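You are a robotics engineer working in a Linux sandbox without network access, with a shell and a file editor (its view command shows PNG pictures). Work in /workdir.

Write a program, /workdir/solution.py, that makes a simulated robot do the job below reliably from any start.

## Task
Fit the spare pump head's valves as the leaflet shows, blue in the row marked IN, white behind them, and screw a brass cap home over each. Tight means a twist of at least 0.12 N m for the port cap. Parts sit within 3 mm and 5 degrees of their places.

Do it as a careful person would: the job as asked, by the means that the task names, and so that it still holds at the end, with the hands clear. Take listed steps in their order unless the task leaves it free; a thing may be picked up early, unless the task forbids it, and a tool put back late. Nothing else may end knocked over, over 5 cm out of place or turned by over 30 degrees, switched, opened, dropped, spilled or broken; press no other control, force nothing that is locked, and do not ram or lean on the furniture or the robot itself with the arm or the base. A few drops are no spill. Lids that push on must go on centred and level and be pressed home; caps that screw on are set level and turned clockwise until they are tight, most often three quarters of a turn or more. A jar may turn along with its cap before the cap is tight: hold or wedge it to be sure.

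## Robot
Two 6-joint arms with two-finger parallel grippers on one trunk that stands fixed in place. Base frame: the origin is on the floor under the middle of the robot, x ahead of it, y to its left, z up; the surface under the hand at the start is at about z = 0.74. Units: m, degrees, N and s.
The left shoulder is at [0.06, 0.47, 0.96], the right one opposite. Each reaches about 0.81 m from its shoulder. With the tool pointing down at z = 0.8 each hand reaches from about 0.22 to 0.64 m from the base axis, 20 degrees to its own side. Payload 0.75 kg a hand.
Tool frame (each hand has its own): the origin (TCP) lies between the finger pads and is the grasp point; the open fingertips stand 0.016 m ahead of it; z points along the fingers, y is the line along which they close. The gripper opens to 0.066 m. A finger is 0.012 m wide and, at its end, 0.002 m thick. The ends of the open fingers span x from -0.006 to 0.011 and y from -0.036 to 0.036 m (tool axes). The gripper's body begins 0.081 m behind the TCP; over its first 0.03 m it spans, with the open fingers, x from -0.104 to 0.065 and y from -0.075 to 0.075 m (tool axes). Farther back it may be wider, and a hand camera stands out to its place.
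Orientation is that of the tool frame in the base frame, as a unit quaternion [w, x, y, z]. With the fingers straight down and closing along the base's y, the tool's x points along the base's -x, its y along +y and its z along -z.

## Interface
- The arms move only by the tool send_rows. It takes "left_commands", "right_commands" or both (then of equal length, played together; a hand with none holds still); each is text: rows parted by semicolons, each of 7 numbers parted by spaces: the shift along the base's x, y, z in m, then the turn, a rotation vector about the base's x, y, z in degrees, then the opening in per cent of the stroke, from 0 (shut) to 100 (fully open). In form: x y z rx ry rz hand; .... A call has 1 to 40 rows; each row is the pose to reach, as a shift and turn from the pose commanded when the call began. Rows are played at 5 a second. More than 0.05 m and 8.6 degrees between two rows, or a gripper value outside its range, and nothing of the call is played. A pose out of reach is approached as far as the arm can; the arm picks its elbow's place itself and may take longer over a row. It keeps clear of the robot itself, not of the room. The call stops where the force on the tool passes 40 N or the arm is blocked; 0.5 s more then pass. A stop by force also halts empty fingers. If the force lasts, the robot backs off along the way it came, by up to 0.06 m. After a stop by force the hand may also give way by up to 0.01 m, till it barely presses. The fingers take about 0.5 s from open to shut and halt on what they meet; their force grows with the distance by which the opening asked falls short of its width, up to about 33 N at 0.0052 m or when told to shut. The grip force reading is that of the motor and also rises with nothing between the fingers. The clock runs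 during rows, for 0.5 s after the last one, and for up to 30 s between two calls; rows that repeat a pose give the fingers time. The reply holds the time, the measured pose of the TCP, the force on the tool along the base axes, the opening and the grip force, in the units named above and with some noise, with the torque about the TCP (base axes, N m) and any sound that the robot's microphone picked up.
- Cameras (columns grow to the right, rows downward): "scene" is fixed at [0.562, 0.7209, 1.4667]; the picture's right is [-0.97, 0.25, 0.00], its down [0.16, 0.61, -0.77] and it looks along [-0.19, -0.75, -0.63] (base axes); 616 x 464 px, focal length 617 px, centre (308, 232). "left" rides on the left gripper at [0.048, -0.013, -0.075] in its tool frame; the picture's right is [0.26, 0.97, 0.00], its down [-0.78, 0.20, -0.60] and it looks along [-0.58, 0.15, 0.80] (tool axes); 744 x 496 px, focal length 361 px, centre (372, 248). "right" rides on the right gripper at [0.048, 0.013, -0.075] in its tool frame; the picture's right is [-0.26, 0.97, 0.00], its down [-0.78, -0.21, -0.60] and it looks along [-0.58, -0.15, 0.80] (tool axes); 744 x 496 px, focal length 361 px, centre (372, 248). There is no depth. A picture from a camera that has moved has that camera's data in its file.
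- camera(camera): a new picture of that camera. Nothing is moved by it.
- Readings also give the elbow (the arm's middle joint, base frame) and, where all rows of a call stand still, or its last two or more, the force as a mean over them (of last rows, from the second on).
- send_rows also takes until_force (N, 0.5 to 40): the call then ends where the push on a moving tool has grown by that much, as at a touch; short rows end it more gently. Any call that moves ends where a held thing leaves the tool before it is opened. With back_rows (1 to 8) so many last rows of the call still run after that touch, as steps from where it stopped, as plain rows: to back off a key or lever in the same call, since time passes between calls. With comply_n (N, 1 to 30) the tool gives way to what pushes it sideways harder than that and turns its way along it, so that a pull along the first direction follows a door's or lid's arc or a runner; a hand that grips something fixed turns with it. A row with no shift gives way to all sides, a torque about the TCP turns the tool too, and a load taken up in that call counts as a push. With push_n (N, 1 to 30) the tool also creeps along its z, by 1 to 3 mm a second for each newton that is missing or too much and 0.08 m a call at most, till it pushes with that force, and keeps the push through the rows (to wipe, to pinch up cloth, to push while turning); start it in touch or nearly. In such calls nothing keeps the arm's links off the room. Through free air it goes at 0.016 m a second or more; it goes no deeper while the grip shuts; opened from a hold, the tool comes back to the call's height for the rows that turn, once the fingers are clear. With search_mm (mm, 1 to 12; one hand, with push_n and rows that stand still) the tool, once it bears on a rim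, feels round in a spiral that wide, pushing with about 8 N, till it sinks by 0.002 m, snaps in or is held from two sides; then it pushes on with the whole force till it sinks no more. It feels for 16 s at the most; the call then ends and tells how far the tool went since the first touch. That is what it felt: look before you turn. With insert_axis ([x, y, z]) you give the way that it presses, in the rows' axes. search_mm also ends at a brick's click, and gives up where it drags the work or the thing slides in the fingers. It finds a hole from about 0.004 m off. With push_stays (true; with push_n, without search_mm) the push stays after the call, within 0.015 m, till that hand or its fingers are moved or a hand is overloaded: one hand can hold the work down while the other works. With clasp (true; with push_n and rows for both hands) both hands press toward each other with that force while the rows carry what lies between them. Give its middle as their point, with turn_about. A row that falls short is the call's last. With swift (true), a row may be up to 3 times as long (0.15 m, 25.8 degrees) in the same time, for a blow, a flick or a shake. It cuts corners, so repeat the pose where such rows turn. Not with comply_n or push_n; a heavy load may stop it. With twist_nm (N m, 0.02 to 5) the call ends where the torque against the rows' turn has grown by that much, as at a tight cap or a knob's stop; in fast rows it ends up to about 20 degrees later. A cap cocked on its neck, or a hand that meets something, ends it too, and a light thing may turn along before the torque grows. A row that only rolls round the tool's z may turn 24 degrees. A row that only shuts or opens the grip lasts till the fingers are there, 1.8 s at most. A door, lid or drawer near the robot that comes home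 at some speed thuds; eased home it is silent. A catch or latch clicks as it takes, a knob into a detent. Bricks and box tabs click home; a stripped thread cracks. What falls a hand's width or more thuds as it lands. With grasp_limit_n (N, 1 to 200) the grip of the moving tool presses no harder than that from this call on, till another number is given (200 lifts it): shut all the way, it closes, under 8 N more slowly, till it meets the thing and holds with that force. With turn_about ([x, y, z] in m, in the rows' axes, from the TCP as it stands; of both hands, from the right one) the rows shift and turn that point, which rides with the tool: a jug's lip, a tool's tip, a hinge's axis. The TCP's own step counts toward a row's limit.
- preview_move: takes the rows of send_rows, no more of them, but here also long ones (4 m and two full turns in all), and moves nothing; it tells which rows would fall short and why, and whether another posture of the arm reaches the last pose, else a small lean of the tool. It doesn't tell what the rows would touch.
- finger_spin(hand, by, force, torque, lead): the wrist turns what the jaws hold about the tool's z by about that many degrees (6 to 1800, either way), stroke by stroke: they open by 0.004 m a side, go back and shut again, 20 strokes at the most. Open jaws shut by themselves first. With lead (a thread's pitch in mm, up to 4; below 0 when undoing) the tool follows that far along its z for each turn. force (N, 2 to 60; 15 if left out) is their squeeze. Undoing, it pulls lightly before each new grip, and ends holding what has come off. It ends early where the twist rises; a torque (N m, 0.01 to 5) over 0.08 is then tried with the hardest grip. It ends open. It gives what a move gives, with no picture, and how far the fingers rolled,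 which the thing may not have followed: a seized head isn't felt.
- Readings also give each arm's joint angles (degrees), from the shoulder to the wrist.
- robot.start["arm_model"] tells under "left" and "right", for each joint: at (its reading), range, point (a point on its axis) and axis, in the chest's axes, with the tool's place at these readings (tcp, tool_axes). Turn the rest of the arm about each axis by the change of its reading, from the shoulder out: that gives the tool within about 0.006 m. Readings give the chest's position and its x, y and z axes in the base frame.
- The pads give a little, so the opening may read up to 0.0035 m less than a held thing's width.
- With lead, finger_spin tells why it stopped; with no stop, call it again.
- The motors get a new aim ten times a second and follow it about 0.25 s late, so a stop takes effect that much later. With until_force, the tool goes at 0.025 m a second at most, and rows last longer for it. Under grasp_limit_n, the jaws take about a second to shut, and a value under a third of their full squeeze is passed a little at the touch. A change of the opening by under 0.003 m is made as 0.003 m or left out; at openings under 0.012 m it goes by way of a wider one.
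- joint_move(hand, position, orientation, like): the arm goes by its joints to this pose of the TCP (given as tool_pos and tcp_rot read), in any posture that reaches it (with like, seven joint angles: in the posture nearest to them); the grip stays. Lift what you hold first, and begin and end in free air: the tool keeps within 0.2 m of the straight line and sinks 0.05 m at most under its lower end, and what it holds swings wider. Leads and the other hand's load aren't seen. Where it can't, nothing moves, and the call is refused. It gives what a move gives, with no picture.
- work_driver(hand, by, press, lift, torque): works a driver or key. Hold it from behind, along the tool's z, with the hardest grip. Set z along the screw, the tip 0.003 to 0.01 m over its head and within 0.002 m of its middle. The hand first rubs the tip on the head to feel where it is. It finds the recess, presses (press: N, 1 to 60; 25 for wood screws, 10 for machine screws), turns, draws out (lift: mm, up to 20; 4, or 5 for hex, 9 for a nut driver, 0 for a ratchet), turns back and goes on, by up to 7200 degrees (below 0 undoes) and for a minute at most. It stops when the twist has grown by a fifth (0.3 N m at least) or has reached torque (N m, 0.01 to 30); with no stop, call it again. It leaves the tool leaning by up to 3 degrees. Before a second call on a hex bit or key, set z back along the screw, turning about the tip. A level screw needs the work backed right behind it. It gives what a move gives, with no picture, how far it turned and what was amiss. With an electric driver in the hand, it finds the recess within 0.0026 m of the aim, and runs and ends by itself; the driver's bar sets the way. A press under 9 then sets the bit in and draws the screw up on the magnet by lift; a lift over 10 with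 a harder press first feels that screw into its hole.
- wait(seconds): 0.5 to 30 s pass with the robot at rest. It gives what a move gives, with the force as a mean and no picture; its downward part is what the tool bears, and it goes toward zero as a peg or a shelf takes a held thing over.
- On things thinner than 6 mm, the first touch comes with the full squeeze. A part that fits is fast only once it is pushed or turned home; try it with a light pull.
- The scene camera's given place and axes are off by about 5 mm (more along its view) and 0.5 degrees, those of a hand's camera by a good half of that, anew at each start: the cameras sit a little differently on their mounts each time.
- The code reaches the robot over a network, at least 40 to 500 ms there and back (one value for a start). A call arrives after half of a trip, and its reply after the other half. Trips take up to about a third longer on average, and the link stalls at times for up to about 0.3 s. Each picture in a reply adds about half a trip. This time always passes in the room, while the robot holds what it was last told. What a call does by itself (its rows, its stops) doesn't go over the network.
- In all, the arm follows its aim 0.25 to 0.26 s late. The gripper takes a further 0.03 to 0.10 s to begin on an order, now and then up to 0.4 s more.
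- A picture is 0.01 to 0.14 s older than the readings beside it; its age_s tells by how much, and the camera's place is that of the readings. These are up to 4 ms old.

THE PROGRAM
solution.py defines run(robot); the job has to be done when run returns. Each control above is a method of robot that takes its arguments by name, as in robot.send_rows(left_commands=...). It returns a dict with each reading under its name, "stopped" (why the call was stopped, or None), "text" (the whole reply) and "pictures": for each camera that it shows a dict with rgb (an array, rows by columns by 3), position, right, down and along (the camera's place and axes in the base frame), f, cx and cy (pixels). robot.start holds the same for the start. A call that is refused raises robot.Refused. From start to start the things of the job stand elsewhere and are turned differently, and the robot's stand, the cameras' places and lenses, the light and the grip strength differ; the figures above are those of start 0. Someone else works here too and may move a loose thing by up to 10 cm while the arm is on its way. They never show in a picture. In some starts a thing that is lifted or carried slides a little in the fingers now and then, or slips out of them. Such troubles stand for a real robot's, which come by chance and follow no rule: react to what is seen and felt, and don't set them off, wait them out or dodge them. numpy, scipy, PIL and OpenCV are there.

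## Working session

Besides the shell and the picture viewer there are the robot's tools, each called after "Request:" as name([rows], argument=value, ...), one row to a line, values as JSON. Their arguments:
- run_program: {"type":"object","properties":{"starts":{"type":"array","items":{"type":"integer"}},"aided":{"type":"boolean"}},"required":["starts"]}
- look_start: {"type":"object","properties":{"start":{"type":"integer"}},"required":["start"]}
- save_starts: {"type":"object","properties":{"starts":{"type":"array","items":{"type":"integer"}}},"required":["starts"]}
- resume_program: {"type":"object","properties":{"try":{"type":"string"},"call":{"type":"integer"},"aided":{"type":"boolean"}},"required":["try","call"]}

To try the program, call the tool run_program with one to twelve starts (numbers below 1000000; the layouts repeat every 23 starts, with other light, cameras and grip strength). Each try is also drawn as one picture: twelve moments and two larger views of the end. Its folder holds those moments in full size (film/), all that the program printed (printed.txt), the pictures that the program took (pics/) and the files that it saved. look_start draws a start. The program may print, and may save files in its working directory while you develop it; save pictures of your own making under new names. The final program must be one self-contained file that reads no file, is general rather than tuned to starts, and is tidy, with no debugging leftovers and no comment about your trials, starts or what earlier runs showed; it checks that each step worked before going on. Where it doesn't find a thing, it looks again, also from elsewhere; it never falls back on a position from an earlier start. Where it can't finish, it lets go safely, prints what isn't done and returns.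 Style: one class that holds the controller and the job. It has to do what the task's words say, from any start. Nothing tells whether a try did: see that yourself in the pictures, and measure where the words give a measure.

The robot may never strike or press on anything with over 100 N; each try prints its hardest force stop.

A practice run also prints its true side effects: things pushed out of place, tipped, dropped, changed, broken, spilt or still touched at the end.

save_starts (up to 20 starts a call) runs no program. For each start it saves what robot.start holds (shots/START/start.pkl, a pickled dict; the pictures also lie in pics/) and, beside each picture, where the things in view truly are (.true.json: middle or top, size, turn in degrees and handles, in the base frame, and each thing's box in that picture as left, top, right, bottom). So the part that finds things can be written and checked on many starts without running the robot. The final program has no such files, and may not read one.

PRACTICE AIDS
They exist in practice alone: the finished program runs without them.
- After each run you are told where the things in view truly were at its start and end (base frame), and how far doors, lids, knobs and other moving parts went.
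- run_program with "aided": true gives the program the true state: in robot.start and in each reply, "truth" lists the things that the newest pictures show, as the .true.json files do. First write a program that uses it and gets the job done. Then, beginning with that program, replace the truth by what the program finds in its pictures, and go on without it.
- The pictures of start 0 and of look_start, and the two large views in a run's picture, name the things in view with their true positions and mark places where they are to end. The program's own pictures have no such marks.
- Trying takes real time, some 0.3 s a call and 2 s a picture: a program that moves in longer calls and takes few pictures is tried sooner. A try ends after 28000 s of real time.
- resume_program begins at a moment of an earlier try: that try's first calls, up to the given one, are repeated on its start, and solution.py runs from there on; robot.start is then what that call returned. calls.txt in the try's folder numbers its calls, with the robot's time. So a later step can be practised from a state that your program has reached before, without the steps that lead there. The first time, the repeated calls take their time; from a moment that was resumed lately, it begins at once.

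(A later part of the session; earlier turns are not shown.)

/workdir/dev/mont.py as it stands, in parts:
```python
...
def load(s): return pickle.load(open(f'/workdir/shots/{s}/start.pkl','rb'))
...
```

View /workdir/view/scene0.png

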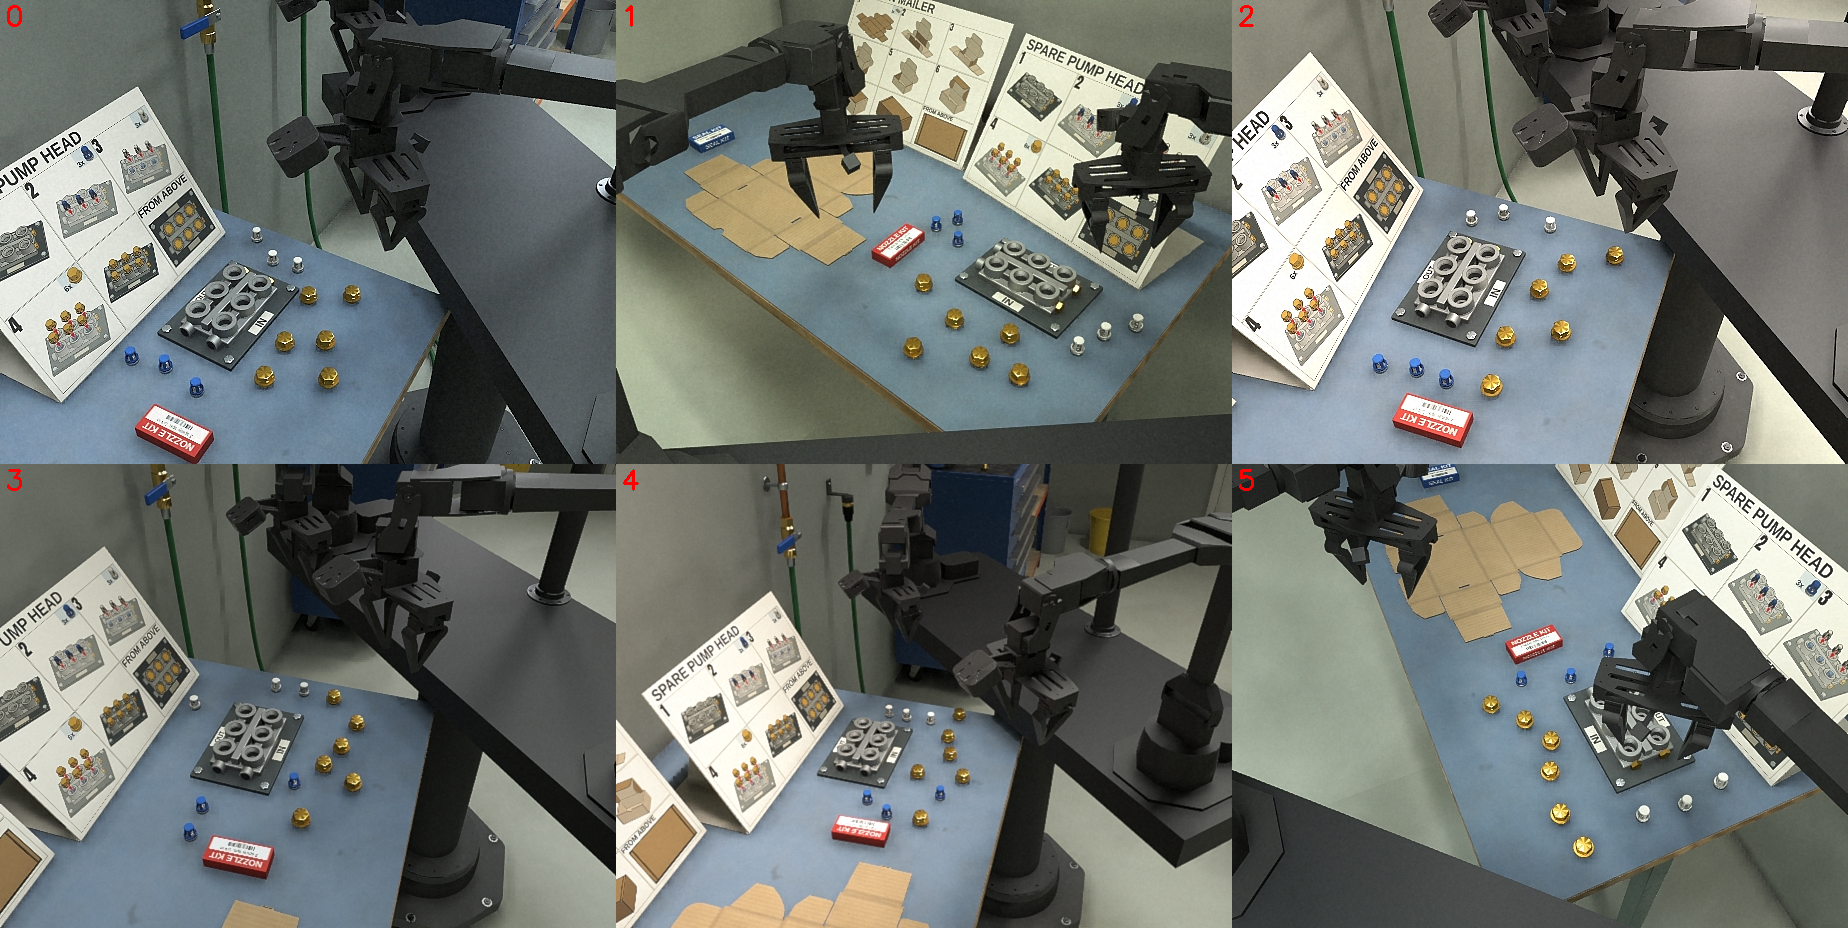

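View /workdir/view/scene6.png

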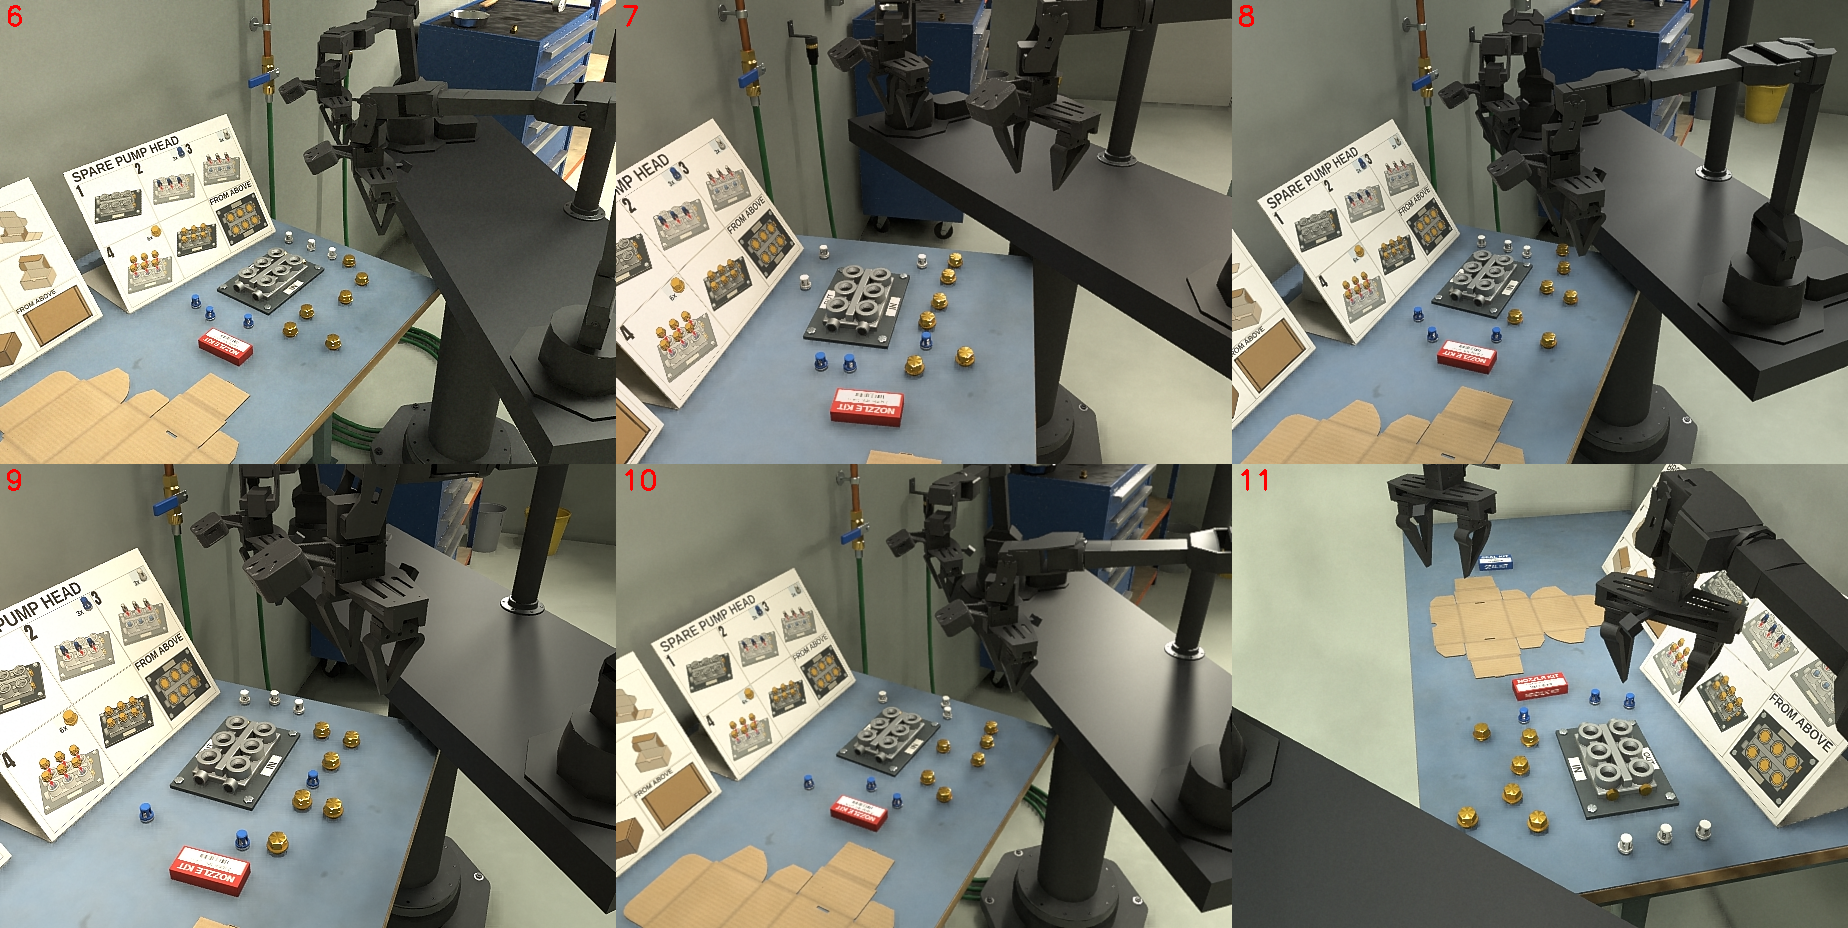

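View /workdir/view/scene18.png

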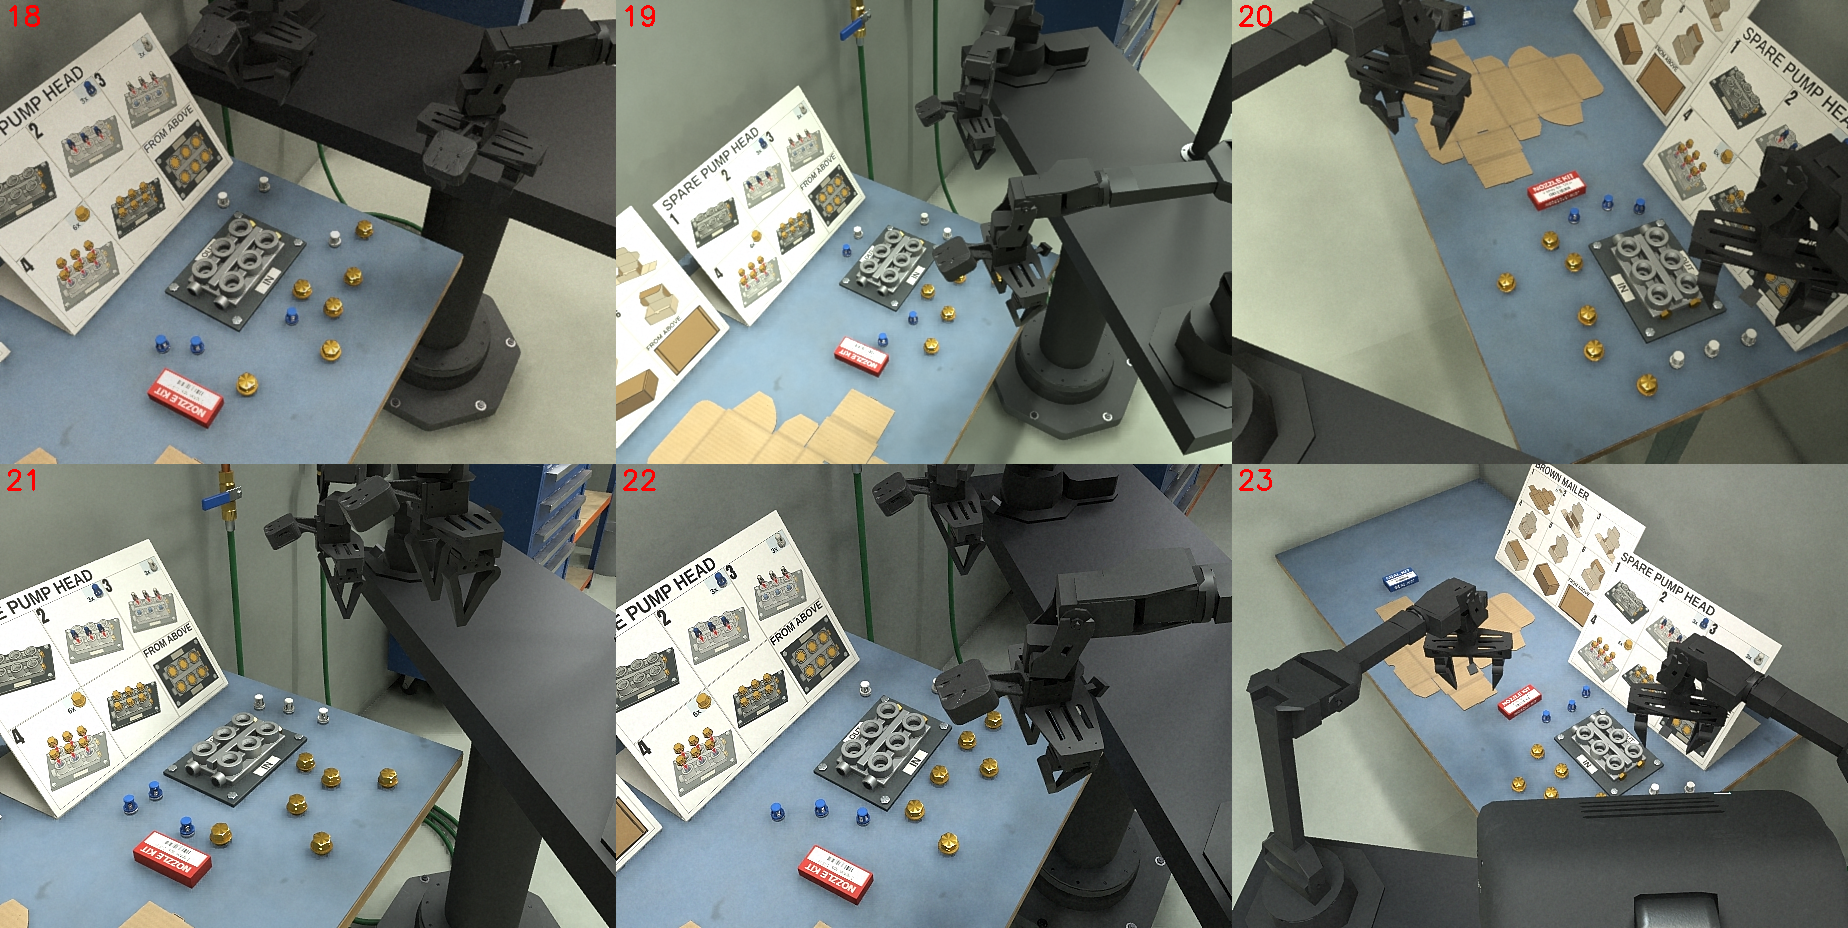

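```bash
cd /workdir; cat > dev/truth.py <<'E'
import json,glob
def things(s):
    out={}
    for f in glob.glob(f'/workdir/shots/{s}/pics/*.true.json'):
        for t in json.load(open(f))['things']:
            out[(t['name'],tuple(t.get('centre',t.get('top',[]))))]=t
    return list(out.values())
if __name__=='__main__':
  names={}
  for s in range(40):
    T=things(s)
    for t in T: names.setdefault(t['name'],[]).append((s,t))
    if s<26:
      print(s,end=' ')
      for n in ['inlet valve','outlet valve','port cap']:
        print(n[:3],' '.join('%d,%d'%(t['centre'][0]*1000,t['centre'][1]*1000) for t in T if t['name']==n),end=' | ')
      print()
  for n,v in names.items():
    print(n,len(v),v[0])
  for n in names:
    if 'leaf' in n or 'pump' in n or 'nozzle' in n:
        print(n)
        for s,t in names[n]: print(s,t['centre'],t.get('size'),t.get('yaw'),t.get('tilt'),t.get('foot_top_z'))
E
python3 dev/truth.py
```

```text
0 inl 575,164 614,112 661,84 | out 428,-146 375,-48 413,-76 | por 391,195 479,170 375,127 436,114 376,27 306,43 | 
1 inl 664,160 617,125 679,119 | out 361,-21 385,-68 399,-121 | por 376,217 511,193 429,151 392,72 317,72 351,123 | 
2 inl 578,180 611,146 656,119 | out 324,-34 386,-95 442,-104 | por 400,172 525,215 478,148 398,87 335,56 257,73 | 
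3 inl 476,141 627,116 660,156 | out 353,-58 395,-97 554,-123 | por 394,189 501,212 416,131 368,109 313,71 313,-12 | 
4 inl 406,248 517,246 531,194 | out 300,30 341,-7 369,-38 | por 470,288 342,227 412,173 328,155 300,101 236,44 | 
5 inl 530,221 567,143 645,99 | out 363,-44 403,-98 459,-140 | por 462,247 454,183 432,128 380,110 319,70 283,22 | 
6 inl 565,165 637,130 664,87 | out 360,-43 400,-86 447,-127 | por 414,250 488,203 448,153 363,119 315,62 327,-10 | 
7 inl 470,171 592,144 626,115 | out 345,-14 559,-81 485,-153 | por 441,233 515,203 438,131 391,102 334,54 289,19 | 
8 inl 474,268 579,221 587,152 | out 309,30 338,-9 385,-52 | por 394,319 297,218 422,232 325,168 262,118 232,51 | 
9 inl 382,232 522,305 631,200 | out 324,43 353,-2 404,-27 | por 381,300 480,328 415,265 337,203 281,166 315,122 | 
10 inl 538,220 574,161 687,122 | out 351,-70 360,-27 483,-131 | por 450,227 354,146 466,171 406,85 315,96 288,51 | 
11 inl 487,239 600,164 623,107 | out 333,-31 377,-68 413,-109 | por 413,273 445,199 381,175 326,150 302,89 254,175 | 
12 inl 589,222 634,194 682,169 | out 371,13 381,-37 471,-58 | por 528,290 464,265 444,190 391,222 355,139 298,190 | 
13 inl 576,158 653,128 661,78 | out 358,-48 398,-84 457,-136 | por 474,253 436,195 470,154 386,101 358,40 316,2 | 
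14 inl 568,151 609,107 661,79 | out 318,-28 409,-123 464,-155 | por 548,210 407,177 500,159 375,118 357,24 292,45 | 
15 inl 570,168 671,135 616,94 | out 363,-28 391,-67 416,-133 | por 401,204 530,219 481,181 436,133 354,65 309,106 | 
16 inl 576,236 609,168 671,247 | out 352,3 408,-31 462,-78 | por 446,272 525,259 363,185 413,225 340,117 312,51 | 
17 inl 594,168 622,136 691,115 | out 316,-34 388,-59 474,-146 | por 540,198 374,154 436,124 396,84 342,52 247,84 | 
18 inl 512,-115 623,-206 647,-250 | out 349,-132 370,-341 303,-301 | por 532,-37 636,-110 466,-70 462,-127 401,-71 304,-101 | 
19 inl 531,206 600,240 625,-3 | out 401,7 437,-51 591,-48 | por 514,278 461,214 485,150 412,129 370,89 | 
20 inl 603,217 652,173 664,120 | out 406,-10 442,-53 481,-99 | por 438,270 540,236 513,185 429,133 377,106 354,19 | 
21 inl 626,214 668,128 703,151 | out 382,-11 435,-55 485,-79 | por 453,283 582,237 470,201 408,153 438,108 325,173 | 
22 inl 560,219 618,190 682,181 | out 356,36 512,-42 388,-20 | por 450,291 484,225 353,175 433,171 371,113 315,80 | 
23 inl 575,164 614,112 661,84 | out 428,-146 375,-48 413,-76 | por 391,195 479,170 375,127 436,114 376,27 | 
24 inl 664,160 617,125 679,119 | out 361,-21 385,-68 399,-121 | por 376,217 511,193 429,151 392,72 317,72 351,123 | 
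25 inl 578,180 611,146 656,118 | out 324,-34 385,-95 442,-104 | por 400,172 525,214 478,148 398,87 335,56 257,73 | 
inlet valve 120 (0, {'name': 'inlet valve', 'centre': [0.575, 0.164, 0.753], 'size': [0.02, 0.02, 0.026], 'yaw': -171.0, 'tilt': 0, 'foot_top_z': [0.74, 0.766], 'box': [267, 225, 286, 247]})
outlet valve 120 (0, {'name': 'outlet valve', 'centre': [0.428, -0.146, 0.753], 'size': [0.02, 0.02, 0.026], 'yaw': -130.0, 'tilt': 0, 'foot_top_z': [0.74, 0.766]})
port cap 237 (0, {'name': 'port cap', 'centre': [0.391, 0.195, 0.751], 'size': [0.03, 0.03, 0.022], 'yaw': -135.0, 'tilt': 0, 'foot_top_z': [0.74, 0.762], 'box': [326, 76, 357, 110]})
nozzle kit box 37 (0, {'name': 'nozzle kit box', 'centre': [0.612, 0.23, 0.75], 'size': [0.095, 0.042, 0.02], 'yaw': -42.0, 'tilt': 0, 'foot_top_z': [0.74, 0.76], 'box': [281, 241, 359, 299]})
brown mailer right inner wall 37 (0, {'name': 'brown mailer right inner wall', 'centre': [0.63, 0.34, 0.741], 'handles': [[0.614, 0.324, 0.741]], 'moves': 'turns', 'axis': [-0.71, 0.71, 0.0], 'pivot': [0.652, 0.362, 0.741], 'now': -0.0, 'shut_open': [90.0, 0.0], 'box': [355, 271, 433, 322]})
brown mailer right wall top 25 (1, {'name': 'brown mailer right wall top', 'centre': [0.654, 0.364, 0.741], 'moves': 'turns', 'axis': [-0.71, 0.71, 0.0], 'pivot': [0.657, 0.367, 0.741], 'now': -0.0, 'shut_open': [90.0, 0.0], 'box': [326, 285, 396, 314]})
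leaflet 28 (1, {'name': 'leaflet', 'centre': [0.704, -0.107, 0.873], 'size': [0.42, 0.193, 0.265], 'yaw': -144.0, 'tilt': 0, 'foot_top_z': [0.74, 1.005], 'box': [0, 290, 79, 370]})
brown mailer right front ear 11 (4, {'name': 'brown mailer right front ear', 'centre': [0.594, 0.491, 0.741], 'handles': [[0.585, 0.476, 0.741]], 'moves': 'turns', 'axis': [-0.71, 0.71, 0.0], 'pivot': [0.609, 0.509, 0.741], 'now': -0.0, 'shut_open': [90.0, 0.0], 'box': [337, 232, 395, 275]})
tap lever 10 (6, {'name': 'tap lever', 'centre': [0.465, -0.489, 1.02], 'handles': [[0.477, -0.477, 1.02]], 'moves': 'turns', 'axis': [0.71, -0.71, 0.0], 'pivot': [0.422, -0.535, 1.02], 'now': -0.0, 'shut_open': [0.0, 90.0]})
brown mailer right outer wall 3 (17, {'name': 'brown mailer right outer wall', 'centre': [0.679, 0.389, 0.741], 'moves': 'turns', 'axis': [-0.71, 0.71, 0.0], 'pivot': [0.701, 0.411, 0.741], 'now': -0.0, 'shut_open': [90.0, 0.0], 'box': [407, 315, 496, 363]})
nozzle kit box
0 [0.612, 0.23, 0.75] [0.095, 0.042, 0.02] -42.0 0 [0.74, 0.76]
1 [0.612, 0.23, 0.75] [0.095, 0.042, 0.02] -42.0 0 [0.74, 0.76]
2 [0.612, 0.23, 0.75] [0.095, 0.042, 0.02] -42.0 0 [0.74, 0.76]
3 [0.612, 0.23, 0.75] [0.095, 0.042, 0.02] -42.0 0 [0.74, 0.76]
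5 [0.612, 0.23, 0.75] [0.095, 0.042, 0.02] -42.0 0 [0.74, 0.76]
6 [0.612, 0.23, 0.75] [0.095, 0.042, 0.02] -42.0 0 [0.74, 0.76]
7 [0.612, 0.23, 0.75] [0.095, 0.042, 0.02] -42.0 0 [0.74, 0.76]
8 [0.541, 0.301, 0.75] [0.095, 0.042, 0.02] -42.0 0 [0.74, 0.76]
9 [0.576, 0.336, 0.75] [0.095, 0.042, 0.02] -42.0 0 [0.74, 0.76]
10 [0.612, 0.23, 0.75] [0.095, 0.042, 0.02] -42.0 0 [0.74, 0.76]
11 [0.576, 0.265, 0.75] [0.095, 0.042, 0.02] -42.0 0 [0.74, 0.76]
12 [0.612, 0.301, 0.75] [0.095, 0.042, 0.02] -42.0 0 [0.74, 0.76]
13 [0.612, 0.23, 0.75] [0.095, 0.042, 0.02] -42.0 0 [0.74, 0.76]
14 [0.612, 0.23, 0.75] [0.095, 0.042, 0.02] -42.0 0 [0.74, 0.76]
15 [0.612, 0.23, 0.75] [0.095, 0.042, 0.02] -42.0 0 [0.74, 0.76]
16 [0.612, 0.301, 0.75] [0.095, 0.042, 0.02] -42.0 0 [0.74, 0.76]
17 [0.612, 0.23, 0.75] [0.095, 0.042, 0.02] -42.0 0 [0.74, 0.76]
18 [0.695, -0.17, 0.75] [0.095, 0.042, 0.02] -87.0 0 [0.74, 0.76]
19 [0.647, 0.265, 0.75] [0.095, 0.042, 0.02] -42.0 0 [0.74, 0.76]
20 [0.647, 0.265, 0.75] [0.095, 0.042, 0.02] -42.0 0 [0.74, 0.76]
22 [0.612, 0.301, 0.75] [0.095, 0.042, 0.02] -42.0 0 [0.74, 0.76]
23 [0.612, 0.23, 0.75] [0.095, 0.042, 0.02] -42.0 0 [0.74, 0.76]
24 [0.612, 0.23, 0.75] [0.095, 0.042, 0.02] -42.0 0 [0.74, 0.76]
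26 [0.612, 0.23, 0.75] [0.095, 0.042, 0.02] -42.0 0 [0.74, 0.76]
27 [0.576, 0.265, 0.75] [0.095, 0.042, 0.02] -42.0 0 [0.74, 0.76]
28 [0.612, 0.23, 0.75] [0.095, 0.042, 0.02] -42.0 0 [0.74, 0.76]
29 [0.612, 0.23, 0.75] [0.095, 0.042, 0.02] -42.0 0 [0.74, 0.76]
30 [0.612, 0.23, 0.75] [0.095, 0.042, 0.02] -42.0 0 [0.74, 0.76]
31 [0.541, 0.301, 0.75] [0.095, 0.042, 0.02] -42.0 0 [0.74, 0.76]
32 [0.576, 0.336, 0.75] [0.095, 0.042, 0.02] -42.0 0 [0.74, 0.76]
33 [0.612, 0.23, 0.75] [0.095, 0.042, 0.02] -42.0 0 [0.74, 0.76]
34 [0.576, 0.265, 0.75] [0.095, 0.042, 0.02] -42.0 0 [0.74, 0.76]
35 [0.612, 0.301, 0.75] [0.095, 0.042, 0.02] -42.0 0 [0.74, 0.76]
36 [0.612, 0.23, 0.75] [0.095, 0.042, 0.02] -42.0 0 [0.74, 0.76]
37 [0.612, 0.23, 0.75] [0.095, 0.042, 0.02] -42.0 0 [0.74, 0.76]
38 [0.612, 0.23, 0.75] [0.095, 0.042, 0.02] -42.0 0 [0.74, 0.76]
39 [0.612, 0.301, 0.75] [0.095, 0.042, 0.02] -42.0 0 [0.74, 0.76]
leaflet
1 [0.704, -0.107, 0.873] [0.42, 0.193, 0.265] -144.0 0 [0.74, 1.005]
2 [0.699, -0.107, 0.873] [0.42, 0.193, 0.265] -127.0 0 [0.74, 1.005]
3 [0.729, -0.129, 0.873] [0.42, 0.193, 0.265] -135.0 0 [0.74, 1.005]
4 [0.662, -0.043, 0.873] [0.42, 0.193, 0.265] -136.0 0 [0.74, 1.005]
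5 [0.69, -0.114, 0.873] [0.42, 0.193, 0.265] -130.0 0 [0.74, 1.005]
6 [0.695, -0.114, 0.873] [0.42, 0.193, 0.265] -140.0 0 [0.74, 1.005]
7 [0.728, -0.134, 0.873] [0.42, 0.193, 0.265] -139.0 0 [0.74, 1.005]
8 [0.631, -0.035, 0.873] [0.42, 0.193, 0.265] -135.0 0 [0.74, 1.005]
9 [0.66, -0.013, 0.873] [0.42, 0.193, 0.265] -140.0 0 [0.74, 1.005]
11 [0.686, -0.082, 0.873] [0.42, 0.193, 0.265] -128.0 0 [0.74, 1.005]
12 [0.716, -0.051, 0.873] [0.42, 0.193, 0.265] -125.0 0 [0.74, 1.005]
14 [0.717, -0.096, 0.873] [0.42, 0.193, 0.265] -135.0 0 [0.74, 1.005]
15 [0.682, -0.107, 0.873] [0.42, 0.193, 0.265] -131.0 0 [0.74, 1.005]
16 [0.717, -0.054, 0.873] [0.42, 0.193, 0.265] -125.0 0 [0.74, 1.005]
18 [0.491, -0.476, 0.873] [0.42, 0.193, 0.265] -178.0 0 [0.74, 1.005]
21 [0.741, -0.074, 0.873] [0.42, 0.193, 0.265] -131.0 0 [0.74, 1.005]
24 [0.704, -0.107, 0.873] [0.42, 0.193, 0.265] -144.0 0 [0.74, 1.005]
25 [0.699, -0.108, 0.873] [0.42, 0.193, 0.265] -127.0 0 [0.74, 1.005]
26 [0.729, -0.129, 0.873] [0.42, 0.193, 0.265] -135.0 0 [0.74, 1.005]
27 [0.662, -0.043, 0.873] [0.42, 0.193, 0.265] -136.0 0 [0.74, 1.005]
28 [0.69, -0.114, 0.873] [0.42, 0.193, 0.265] -130.0 0 [0.74, 1.005]
31 [0.631, -0.035, 0.873] [0.42, 0.193, 0.265] -135.0 0 [0.74, 1.005]
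32 [0.66, -0.013, 0.873] [0.42, 0.193, 0.265] -140.0 0 [0.74, 1.005]
33 [0.74, -0.149, 0.873] [0.42, 0.193, 0.265] -134.0 0 [0.74, 1.005]
34 [0.686, -0.082, 0.873] [0.42, 0.193, 0.265] -128.0 0 [0.74, 1.005]
35 [0.716, -0.051, 0.873] [0.42, 0.193, 0.265] -125.0 0 [0.74, 1.005]
38 [0.682, -0.107, 0.873] [0.42, 0.193, 0.265] -131.0 0 [0.74, 1.005]
39 [0.717, -0.054, 0.873] [0.42, 0.193, 0.265] -125.0 0 [0.74, 1.005]
```

```bash
cd /workdir; cat > solution.py <<'E'
import numpy as np, os, pickle
from scipy.spatial.transform import Rotation as Rot
DOWN=np.diag([-1.,1,-1])
def yawR(a): return Rot.from_euler('z',a,degrees=True).as_matrix()@DOWN
class C:
    def __init__(s,r): s.r=r; s.st=r.start; s.log=[]; s.g={'left':100,'right':100}
    def pose(s,h):
        q=s.st[h+'_tcp_rot']; return np.array(s.st[h+'_tool_pos']),Rot.from_quat([*q[1:],q[0]]).as_matrix()
    def go(s,h,p,R,g=None,**k):
        p0,R0=s.pose(h); d=np.array(p)-p0; w=Rot.from_matrix(R@R0.T).as_rotvec(degrees=True)
        if g is not None: s.g[h]=g
        n=int(max(np.linalg.norm(d)/0.03,np.linalg.norm(w)/7))+1
        rows=[[*(d*i/n),*(w*i/n),s.g[h]] for i in range(1,n+1)]
        rows+=rows[-1:]*2
        s.st=s.r.send_rows(**{h+'_commands':';'.join(' '.join('%.5f'%v for v in r) for r in rows)},**k)
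        p1,R1=s.pose(h)
        print('go',h,np.round(p,4),'err',np.round((p1-p)*1000,1),np.round(Rot.from_matrix(R1@R.T).as_rotvec(degrees=True),1),s.st['stopped'],list(s.st['pictures']),s.st[h+'_contact_force'])
    def pic(s,c):
        o=s.r.camera(camera=c); s.log.append(o); return o
def run(robot):
    print(os.getcwd(), os.path.exists('/workdir/dev'))
    c=C(robot)
    c.go('right',[0.25,-0.35,1.05],yawR(0))
    print(c.st['text']); print({k:v for k,v in c.st.items() if k not in('pictures','text')})
    o=c.pic('scene'); print(o['text'],list(o))
    for p,a in [([0.42,0.08,0.95],-45),([0.46,0.05,0.88],-45),([0.48,0.03,0.84],-45),([0.50,0.02,0.82],-45),([0.50,0.02,0.82],-90),([0.50,0.02,0.82],0),([0.50,0.02,0.82],45),([0.436,0.114,0.80],-45),([0.575,0.164,0.80],-45)]:
        c.go('left',p,yawR(a)); c.go('left',p,yawR(a)); c.pic('left')
    c.go('left',[0.5,0.05,0.9],yawR(-45))
    c.go('left',[0.52,0.02,0.93],Rot.from_euler('z',-45,degrees=True).as_matrix()@Rot.from_euler('y',-35,degrees=True).as_matrix()@DOWN); c.pic('left')
    c.go('left',[0.4,0.2,0.95],yawR(-45))
    pickle.dump(c.log,open('log.pkl','wb'))
E
```

```text
(no output)
```

Request:
run_program(starts=[0], aided=true)

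```text
start 0: the program ran to its end; ended at 37 s after 33 calls; force stops 0; side effects: none; picture: runs/004_start0/film.png
truly, at the start (base frame, m): inlet valve middle [0.575, 0.164, 0.753], turned -171.0 degrees; inlet valve middle [0.614, 0.112, 0.753], turned -98.0 degrees; inlet valve middle [0.661, 0.084, 0.753], turned 91.0 degrees; outlet valve middle [0.428, -0.146, 0.753], turned -130.0 degrees; outlet valve middle [0.375, -0.048, 0.753], turned -83.0 degrees; outlet valve middle [0.413, -0.076, 0.753], turned -173.0 degrees; port cap middle [0.391, 0.195, 0.751], turned -135.0 degrees; port cap middle [0.479, 0.17, 0.751], turned 38.0 degrees; port cap middle [0.375, 0.127, 0.751], turned -136.0 degrees; port cap middle [0.436, 0.114, 0.751], turned 21.0 degrees; port cap middle [0.376, 0.027, 0.751], turned -169.0 degrees; port cap middle [0.306, 0.043, 0.751], turned -155.0 degrees; nozzle kit box middle [0.612, 0.23, 0.75], turned -42.0 degrees; brown mailer right inner wall middle [0.63, 0.34, 0.741], turned to -0.0 degrees (shut 90.0, open 0.0)
truly, at the end (base frame, m): inlet valve middle [0.575, 0.164, 0.753], turned -171.0 degrees; inlet valve middle [0.614, 0.112, 0.753], turned -98.0 degrees; inlet valve middle [0.661, 0.084, 0.753], turned 91.0 degrees; outlet valve middle [0.428, -0.146, 0.753], turned -130.0 degrees; outlet valve middle [0.375, -0.048, 0.753], turned -83.0 degrees; outlet valve middle [0.413, -0.076, 0.753], turned -173.0 degrees; port cap middle [0.391, 0.195, 0.751], turned -135.0 degrees; port cap middle [0.479, 0.17, 0.751], turned 38.0 degrees; port cap middle [0.375, 0.127, 0.751], turned -136.0 degrees; port cap middle [0.436, 0.114, 0.751], turned 21.0 degrees; port cap middle [0.376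, 0.027, 0.751], turned -169.0 degrees; port cap middle [0.306, 0.043, 0.751], turned -155.0 degrees; tap lever middle [0.465, -0.489, 1.02], turned to -0.0 degrees (shut 0.0, open 90.0); nozzle kit box middle [0.612, 0.23, 0.75], turned -42.0 degrees; leaflet middle [0.692, -0.083, 0.873], turned -131.0 degrees
truly, parts that move: brown mailer right inner wall turns from 90 (shut) to 0 (open) degrees: -0 at the start, -0 to -0 on the way, -0 at the end; tap lever turns from 0 (shut) to 90 (open) degrees: -0 at the start, -0 to -0 on the way, -0 at the end; brown mailer right back ear turns from 90 (shut) to 0 (open) degrees: 0 at the start, 0 to 0 on the way, 0 at the end
 1.02], 'handles': [[0.477, -0.477, 1.02]], 'moves': 'turns', 'axis': [0.71, -0.71, 0.0], 'pivot': [0.422, -0.535, 1.02], 'now': -0.0, 'shut_open': [0.0, 90.0]}, {'name': 'nozzle kit box', 'centre': [0.612, 0.23, 0.75], 'size': [0.095, 0.042, 0.02], 'yaw': -42.0, 'tilt': 0, 'foot_top_z': [0.74, 0.76]}, {'name': 'brown mailer right inner wall', 'centre': [0.63, 0.34, 0.741], 'handles': [[0.614, 0.324, 0.741]], 'moves': 'turns', 'axis': [-0.71, 0.71, 0.0], 'pivot': [0.652, 0.362, 0.741], 'now': -0.0, 'shut_open': [90.0, 0.0]}]}
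taken ['stopped', 'text', 'taken', 'truth', 'pictures']
go left [0.42 0.08 0.95] err [0.9 2.  0.4] [-0.2  0.6  0.6] None [] [-11.4, 12.2, -4.5]
go left [0.42 0.08 0.95] err [-0.1 -1.4  0.4] [-0.4  0.  -0. ] None [] [-1.7, 1.5, 1.7]
go left [0.46 0.05 0.88] err [-3.3 -0.3 -2. ] [ 0.1  0.3 -0.5] None [] [-15.0, 15.6, -2.5]
go left [0.46 0.05 0.88] err [-1.2  0.2 -1.2] [ 0.1  0.1 -0.5] None [] [-9.9, 10.0, -1.2]
go left [0.48 0.03 0.84] err [-6.   6.4 13.1] [-0.1 -0.3 -0.2] None [] [-4.8, 4.3, 1.5]
go left [0.48 0.03 0.84] err [-6.   6.8  5.4] [ 0.1 -0.  -0. ] None [] [-3.0, 2.2, 2.8]
go left [0.5  0.02 0.82] err [-24.7  15.1  23.8] [-0.3 -0.4  0.1] None [] [-2.2, 1.6, 2.7]
go left [0.5  0.02 0.82] err [-24.1  14.8  21.9] [-0.3 -0.4  0.2] None [] [-2.3, 1.1, 1.7]
go left [0.5  0.02 0.82] err [-23.9  14.8  21.9] [-0.4 -0.2 42.7] None [] [-1.3, 0.5, 3.3]
go left [0.5  0.02 0.82] err [-23.5  15.4  19.6] [-0.3 -0.3 40.2] None [] [-1.2, 0.8, 3.0]
go left [0.5  0.02 0.82] err [-20.7  15.7  19.5] [ -0.1  -0.9 -47.6] None [] [-0.3, 1.0, 2.9]
go left [0.5  0.02 0.82] err [-20.9  15.7  11.5] [  0.   -0.6 -44.3] None [] [0.4, -0.4, 0.1]
go left [0.5  0.02 0.82] err [-20.1  14.8  15.1] [  0.1  -1.2 -80.6] None [] [-2.0, 2.3, 2.5]
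go left [0.5  0.02 0.82] err [-19.1  14.7  13.6] [  0.1  -1.3 -73.6] None [] [0.1, 0.3, 2.0]
go left [0.436 0.114 0.8  ] err [ -4.3   4.7 -14.8] [1.4 1.4 0.6] None [] [10.2, -10.4, -3.8]
go left [0.436 0.114 0.8  ] err [ 0.1  0.9 -1.1] [-0.1  0.  -0.1] None [] [9.0, -9.4, -3.3]
go left [0.575 0.164 0.8  ] err [ 4.8 -6.7 16.7] [-1.7 -1.3 -0. ] None [] [-16.8, 8.6, -0.5]
go left [0.575 0.164 0.8  ] err [-0.2  1.5 -2.1] [ 0.  0. -0.] None [] [8.9, -5.9, 1.5]
go left [0.5  0.05 0.9 ] err [ 29.   47.8 -38.3] [-0.2 -0.5 -0. ] None [] [-5.0, 3.4, 1.7]
go left [0.52 0.02 0.93] err [ -0.1  -0.1 -26.9] [ 2.   1.9 -0. ] None [] [13.7, -11.7, -0.5]
go left [0.4  0.2  0.95] err [ 0.7 -4.2 17.5] [-1.3 -1.  -0. ] None [] [9.2, -6.8, 0.1]
```

```bash
cd /workdir; ls runs/004_start0 runs/004_start0/pics; head -c 1500 runs/004_start0/printed.txt; cat runs/004_start0/calls.txt | head -20
```

```text
runs/004_start0:
calls.txt
film
film.png
log.pkl
pics
printed.txt
solution.py

runs/004_start0/pics:
000_left.json
000_left.png
000_right.json
000_right.png
000_scene.json
000_scene.png
002_scene.json
002_scene.png
005_left.json
005_left.png
009_left.json
009_left.png
012_left.json
012_left.png
016_left.json
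016_left.png
019_left.json
019_left.png
023_left.json
023_left.png
026_left.json
026_left.png
030_left.json
030_left.png
033_left.json
033_left.png
037_left.json
037_left.png
/workdir/runs/004_start0 True
go right [ 0.25 -0.35  1.05] err [1.9 3.  2.3] [ 0.   0.3 -0.1] None [] [5.8, 5.0, 4.0]
t: 2.9
left_tool_pos: [0.3548, 0.2217, 1.0468]
left_tcp_rot: [-0.004, 0.0, 1.0, 0.003]
left_contact_force: [-0.2, -0.1, -0.2]
left_mean force: [0.77, -0.62, 0.29]
left_ft_torque: [0.0, 0.02, 0.03]
left_grip_width: 0.0659
left_finger_force: 0.0
left_joint angles: [40.1, 5.4, 0.0, 85.8, 0.1, 89.4, 40.0]
left_elbow: [0.1269, 0.414, 1.2531]
right_tool_pos: [0.2519, -0.347, 1.0523]
right_tcp_rot: [-0.003, 0.001, 1.0, 0.0]
right_contact_force: [5.8, 5.0, 4.0]
right_mean force: [5.55, 3.99, 2.91]
right_ft_torque: [-0.04, 0.0, -0.02]
right_grip_width: 0.0659
right_finger_force: 0.1
right_joint angles: [32.5, -24.7, 0.0, 115.7, 0.2, 89.2, 32.6]
right_elbow: [0.0001, -0.5081, 1.257]
right joints allow a turn about the tool's z of: [140.0, -200.0]
chest position: [0.0, -0.0, 0.9601]
chest axes: [[1.0, 0.0, 0.0], [0.0, 1.0, 0.0], [0.0, 0.0, 1.0]]
{'stopped': None, 't': 2.9, 'left_tool_pos': [0.3548, 0.2217, 1.0468], 'left_tcp_rot': [-0.004, 0.0, 1.0, 0.003], 'left_contact_force': [-0.2, -0.1, -0.2], 'left_mean force': [0.77, -0.62, 0.29], 'left_ft_torque': [0.0, 0.02, 0.03], 'left_grip_width': 0.0659, 'left_finger_force': 0.0, 'left_joint angles': [40.1, 5.4, 0.0, 85.8, 0.1, 89.4, 40.0], 'left_elbow': [0.1269, 0.414, 1.2531], 'right_tool_pos': [0.2519, -0.347, 1.0523], 'right_tcp_rot': [-0.003, 0.001, 1.0, 0.0], 'right_contact_force': [5.8, 5.0, 4.0], 'right_mean force': 1 2.9 s send_rows
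2 3.1 s camera
3 5.7 s send_rows
4 7.0 s send_rows
5 7.2 s camera
6 9.1 s send_rows
7 10.4 s send_rows
8 10.6 s camera
9 11.9 s send_rows
10 12.9 s send_rows
11 13.1 s camera
12 14.1 s send_rows
13 15.0 s send_rows
14 15.2 s camera
15 16.3 s send_rows
16 17.2 s send_rows
17 17.4 s camera
18 18.4 s send_rows
19 19.6 s send_rows
20 19.8 s camera
```

View /workdir/runs/004_start0/film.png

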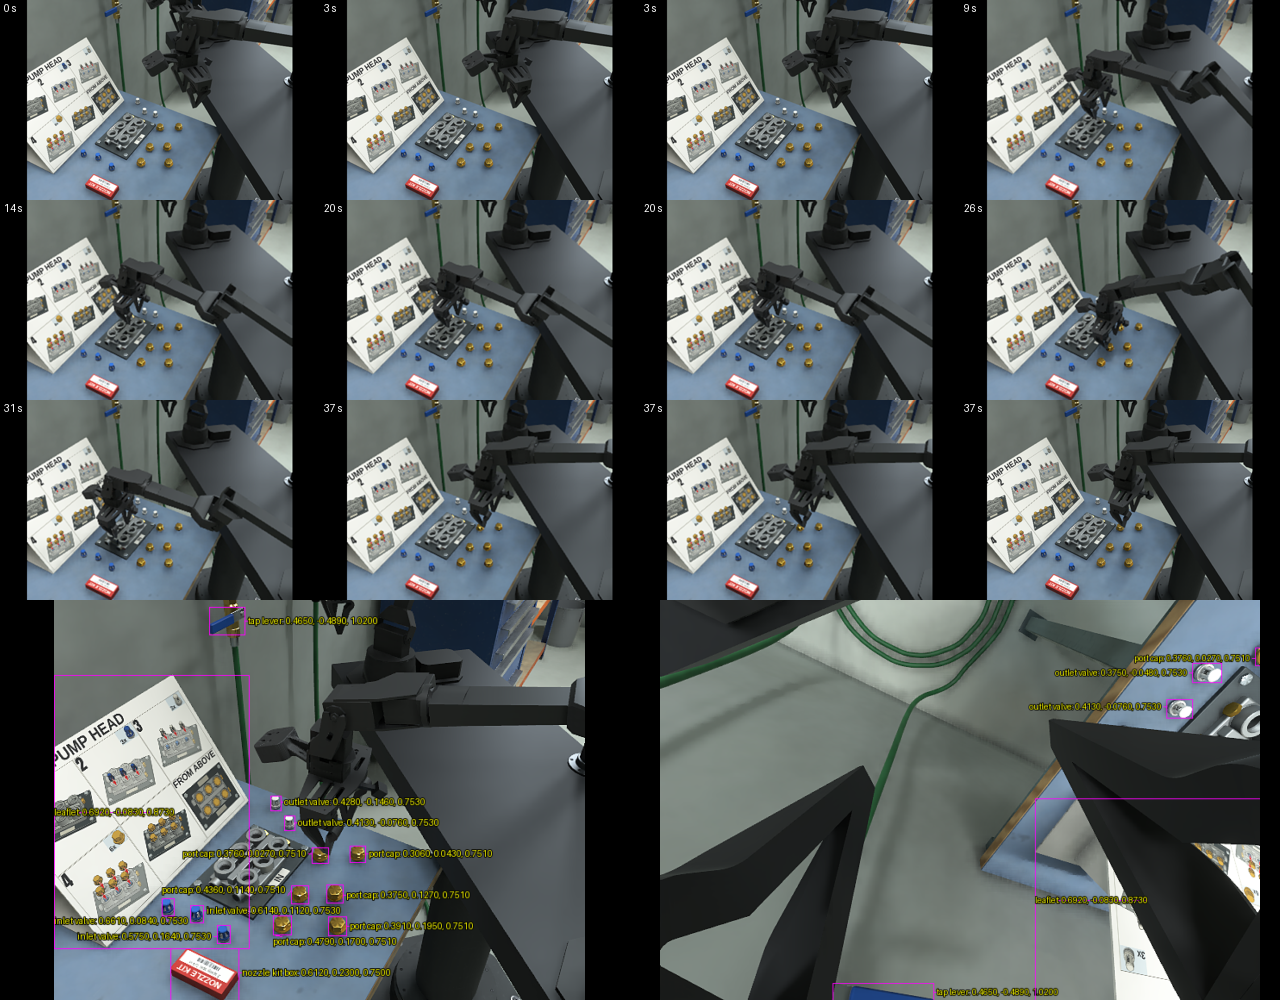

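```bash
cd /workdir; cat > dev/m.py <<'E'
import sys,cv2,numpy as np,glob
# montage: out cols scale files...
out,cols,sc=sys.argv[1],int(sys.argv[2]),float(sys.argv[3])
ims=[]
for f in sys.argv[4:]:
    im=cv2.imread(f); im=cv2.resize(im,(int(744*sc),int(496*sc)),interpolation=cv2.INTER_AREA if sc<1 else cv2.INTER_CUBIC)
    cv2.putText(im,f.split('/')[-1][:-4],(5,20),0,0.6,(0,0,255),2); ims.append(im)
while len(ims)%cols: ims.append(ims[0]*0)
cv2.imwrite(out,np.vstack([np.hstack(ims[i:i+cols]) for i in range(0,len(ims),cols)]))
E
python3 dev/m.py view/a.png 2 1 runs/004_start0/pics/{005,009,016,030,033,037}_left.png
```

```text
(no output)
```

View /workdir/view/a.png

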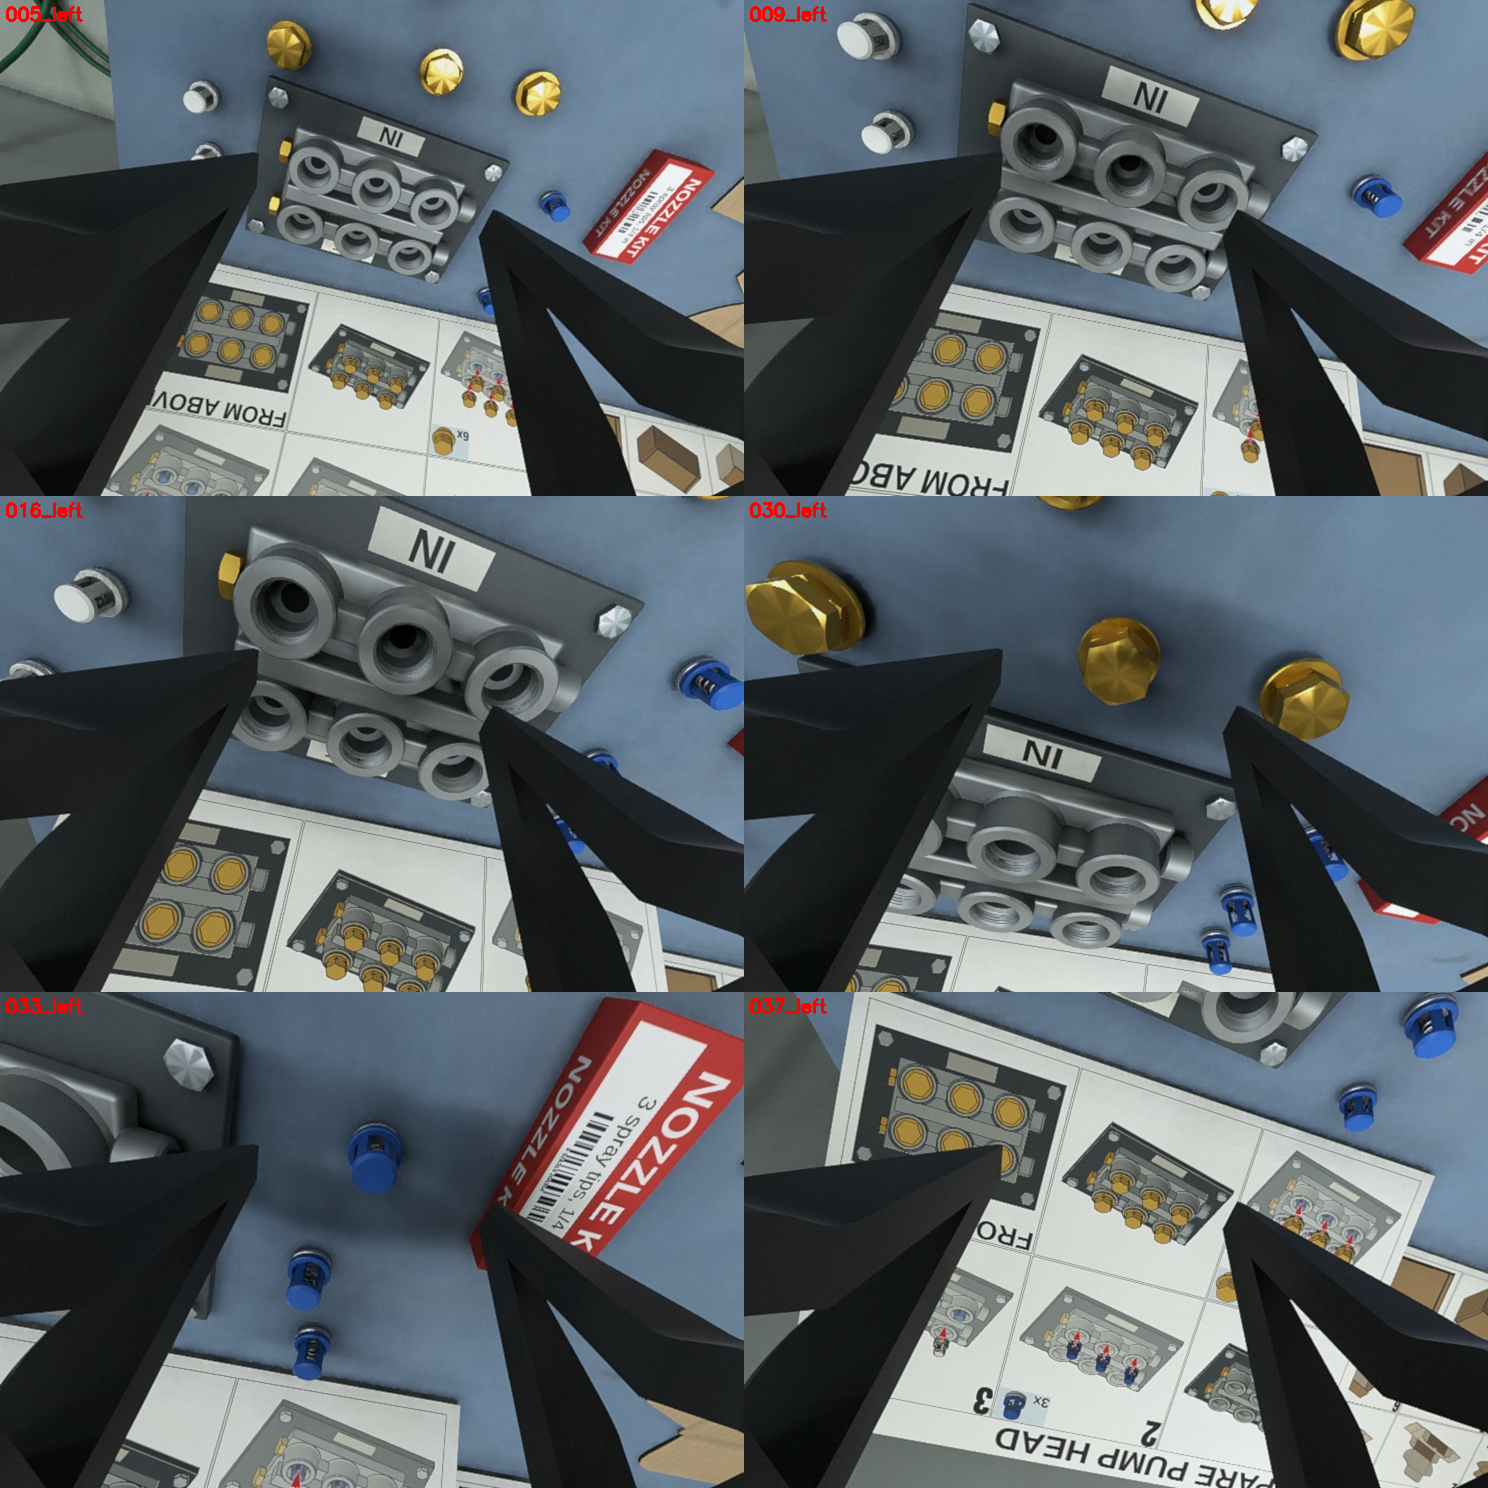

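```bash
cd /workdir; python3 -c "
import cv2,numpy as np
a=cv2.imread('runs/004_start0/pics/002_scene.png')[240:390,140:340]
a=cv2.resize(a,None,fx=5,fy=5,interpolation=cv2.INTER_CUBIC)
b=cv2.imread('runs/004_start0/pics/037_left.png')[130:440,150:680][::-1,::-1]
b=cv2.resize(b,(1000,585),interpolation=cv2.INTER_CUBIC)
cv2.imwrite('view/a.png',np.vstack([a,b]))
"; cat runs/004_start0/pics/005_left.json
```

```text
{"position": [0.3769, 0.1045, 1.0246], "right": [0.5047, 0.8633, -0.0064], "down": [0.6934, -0.4008, 0.5987], "along": [0.5143, -0.3065, -0.8009], "f": 361.1, "cx": 372.0, "cy": 248.0, "age_s": 0.127}
```

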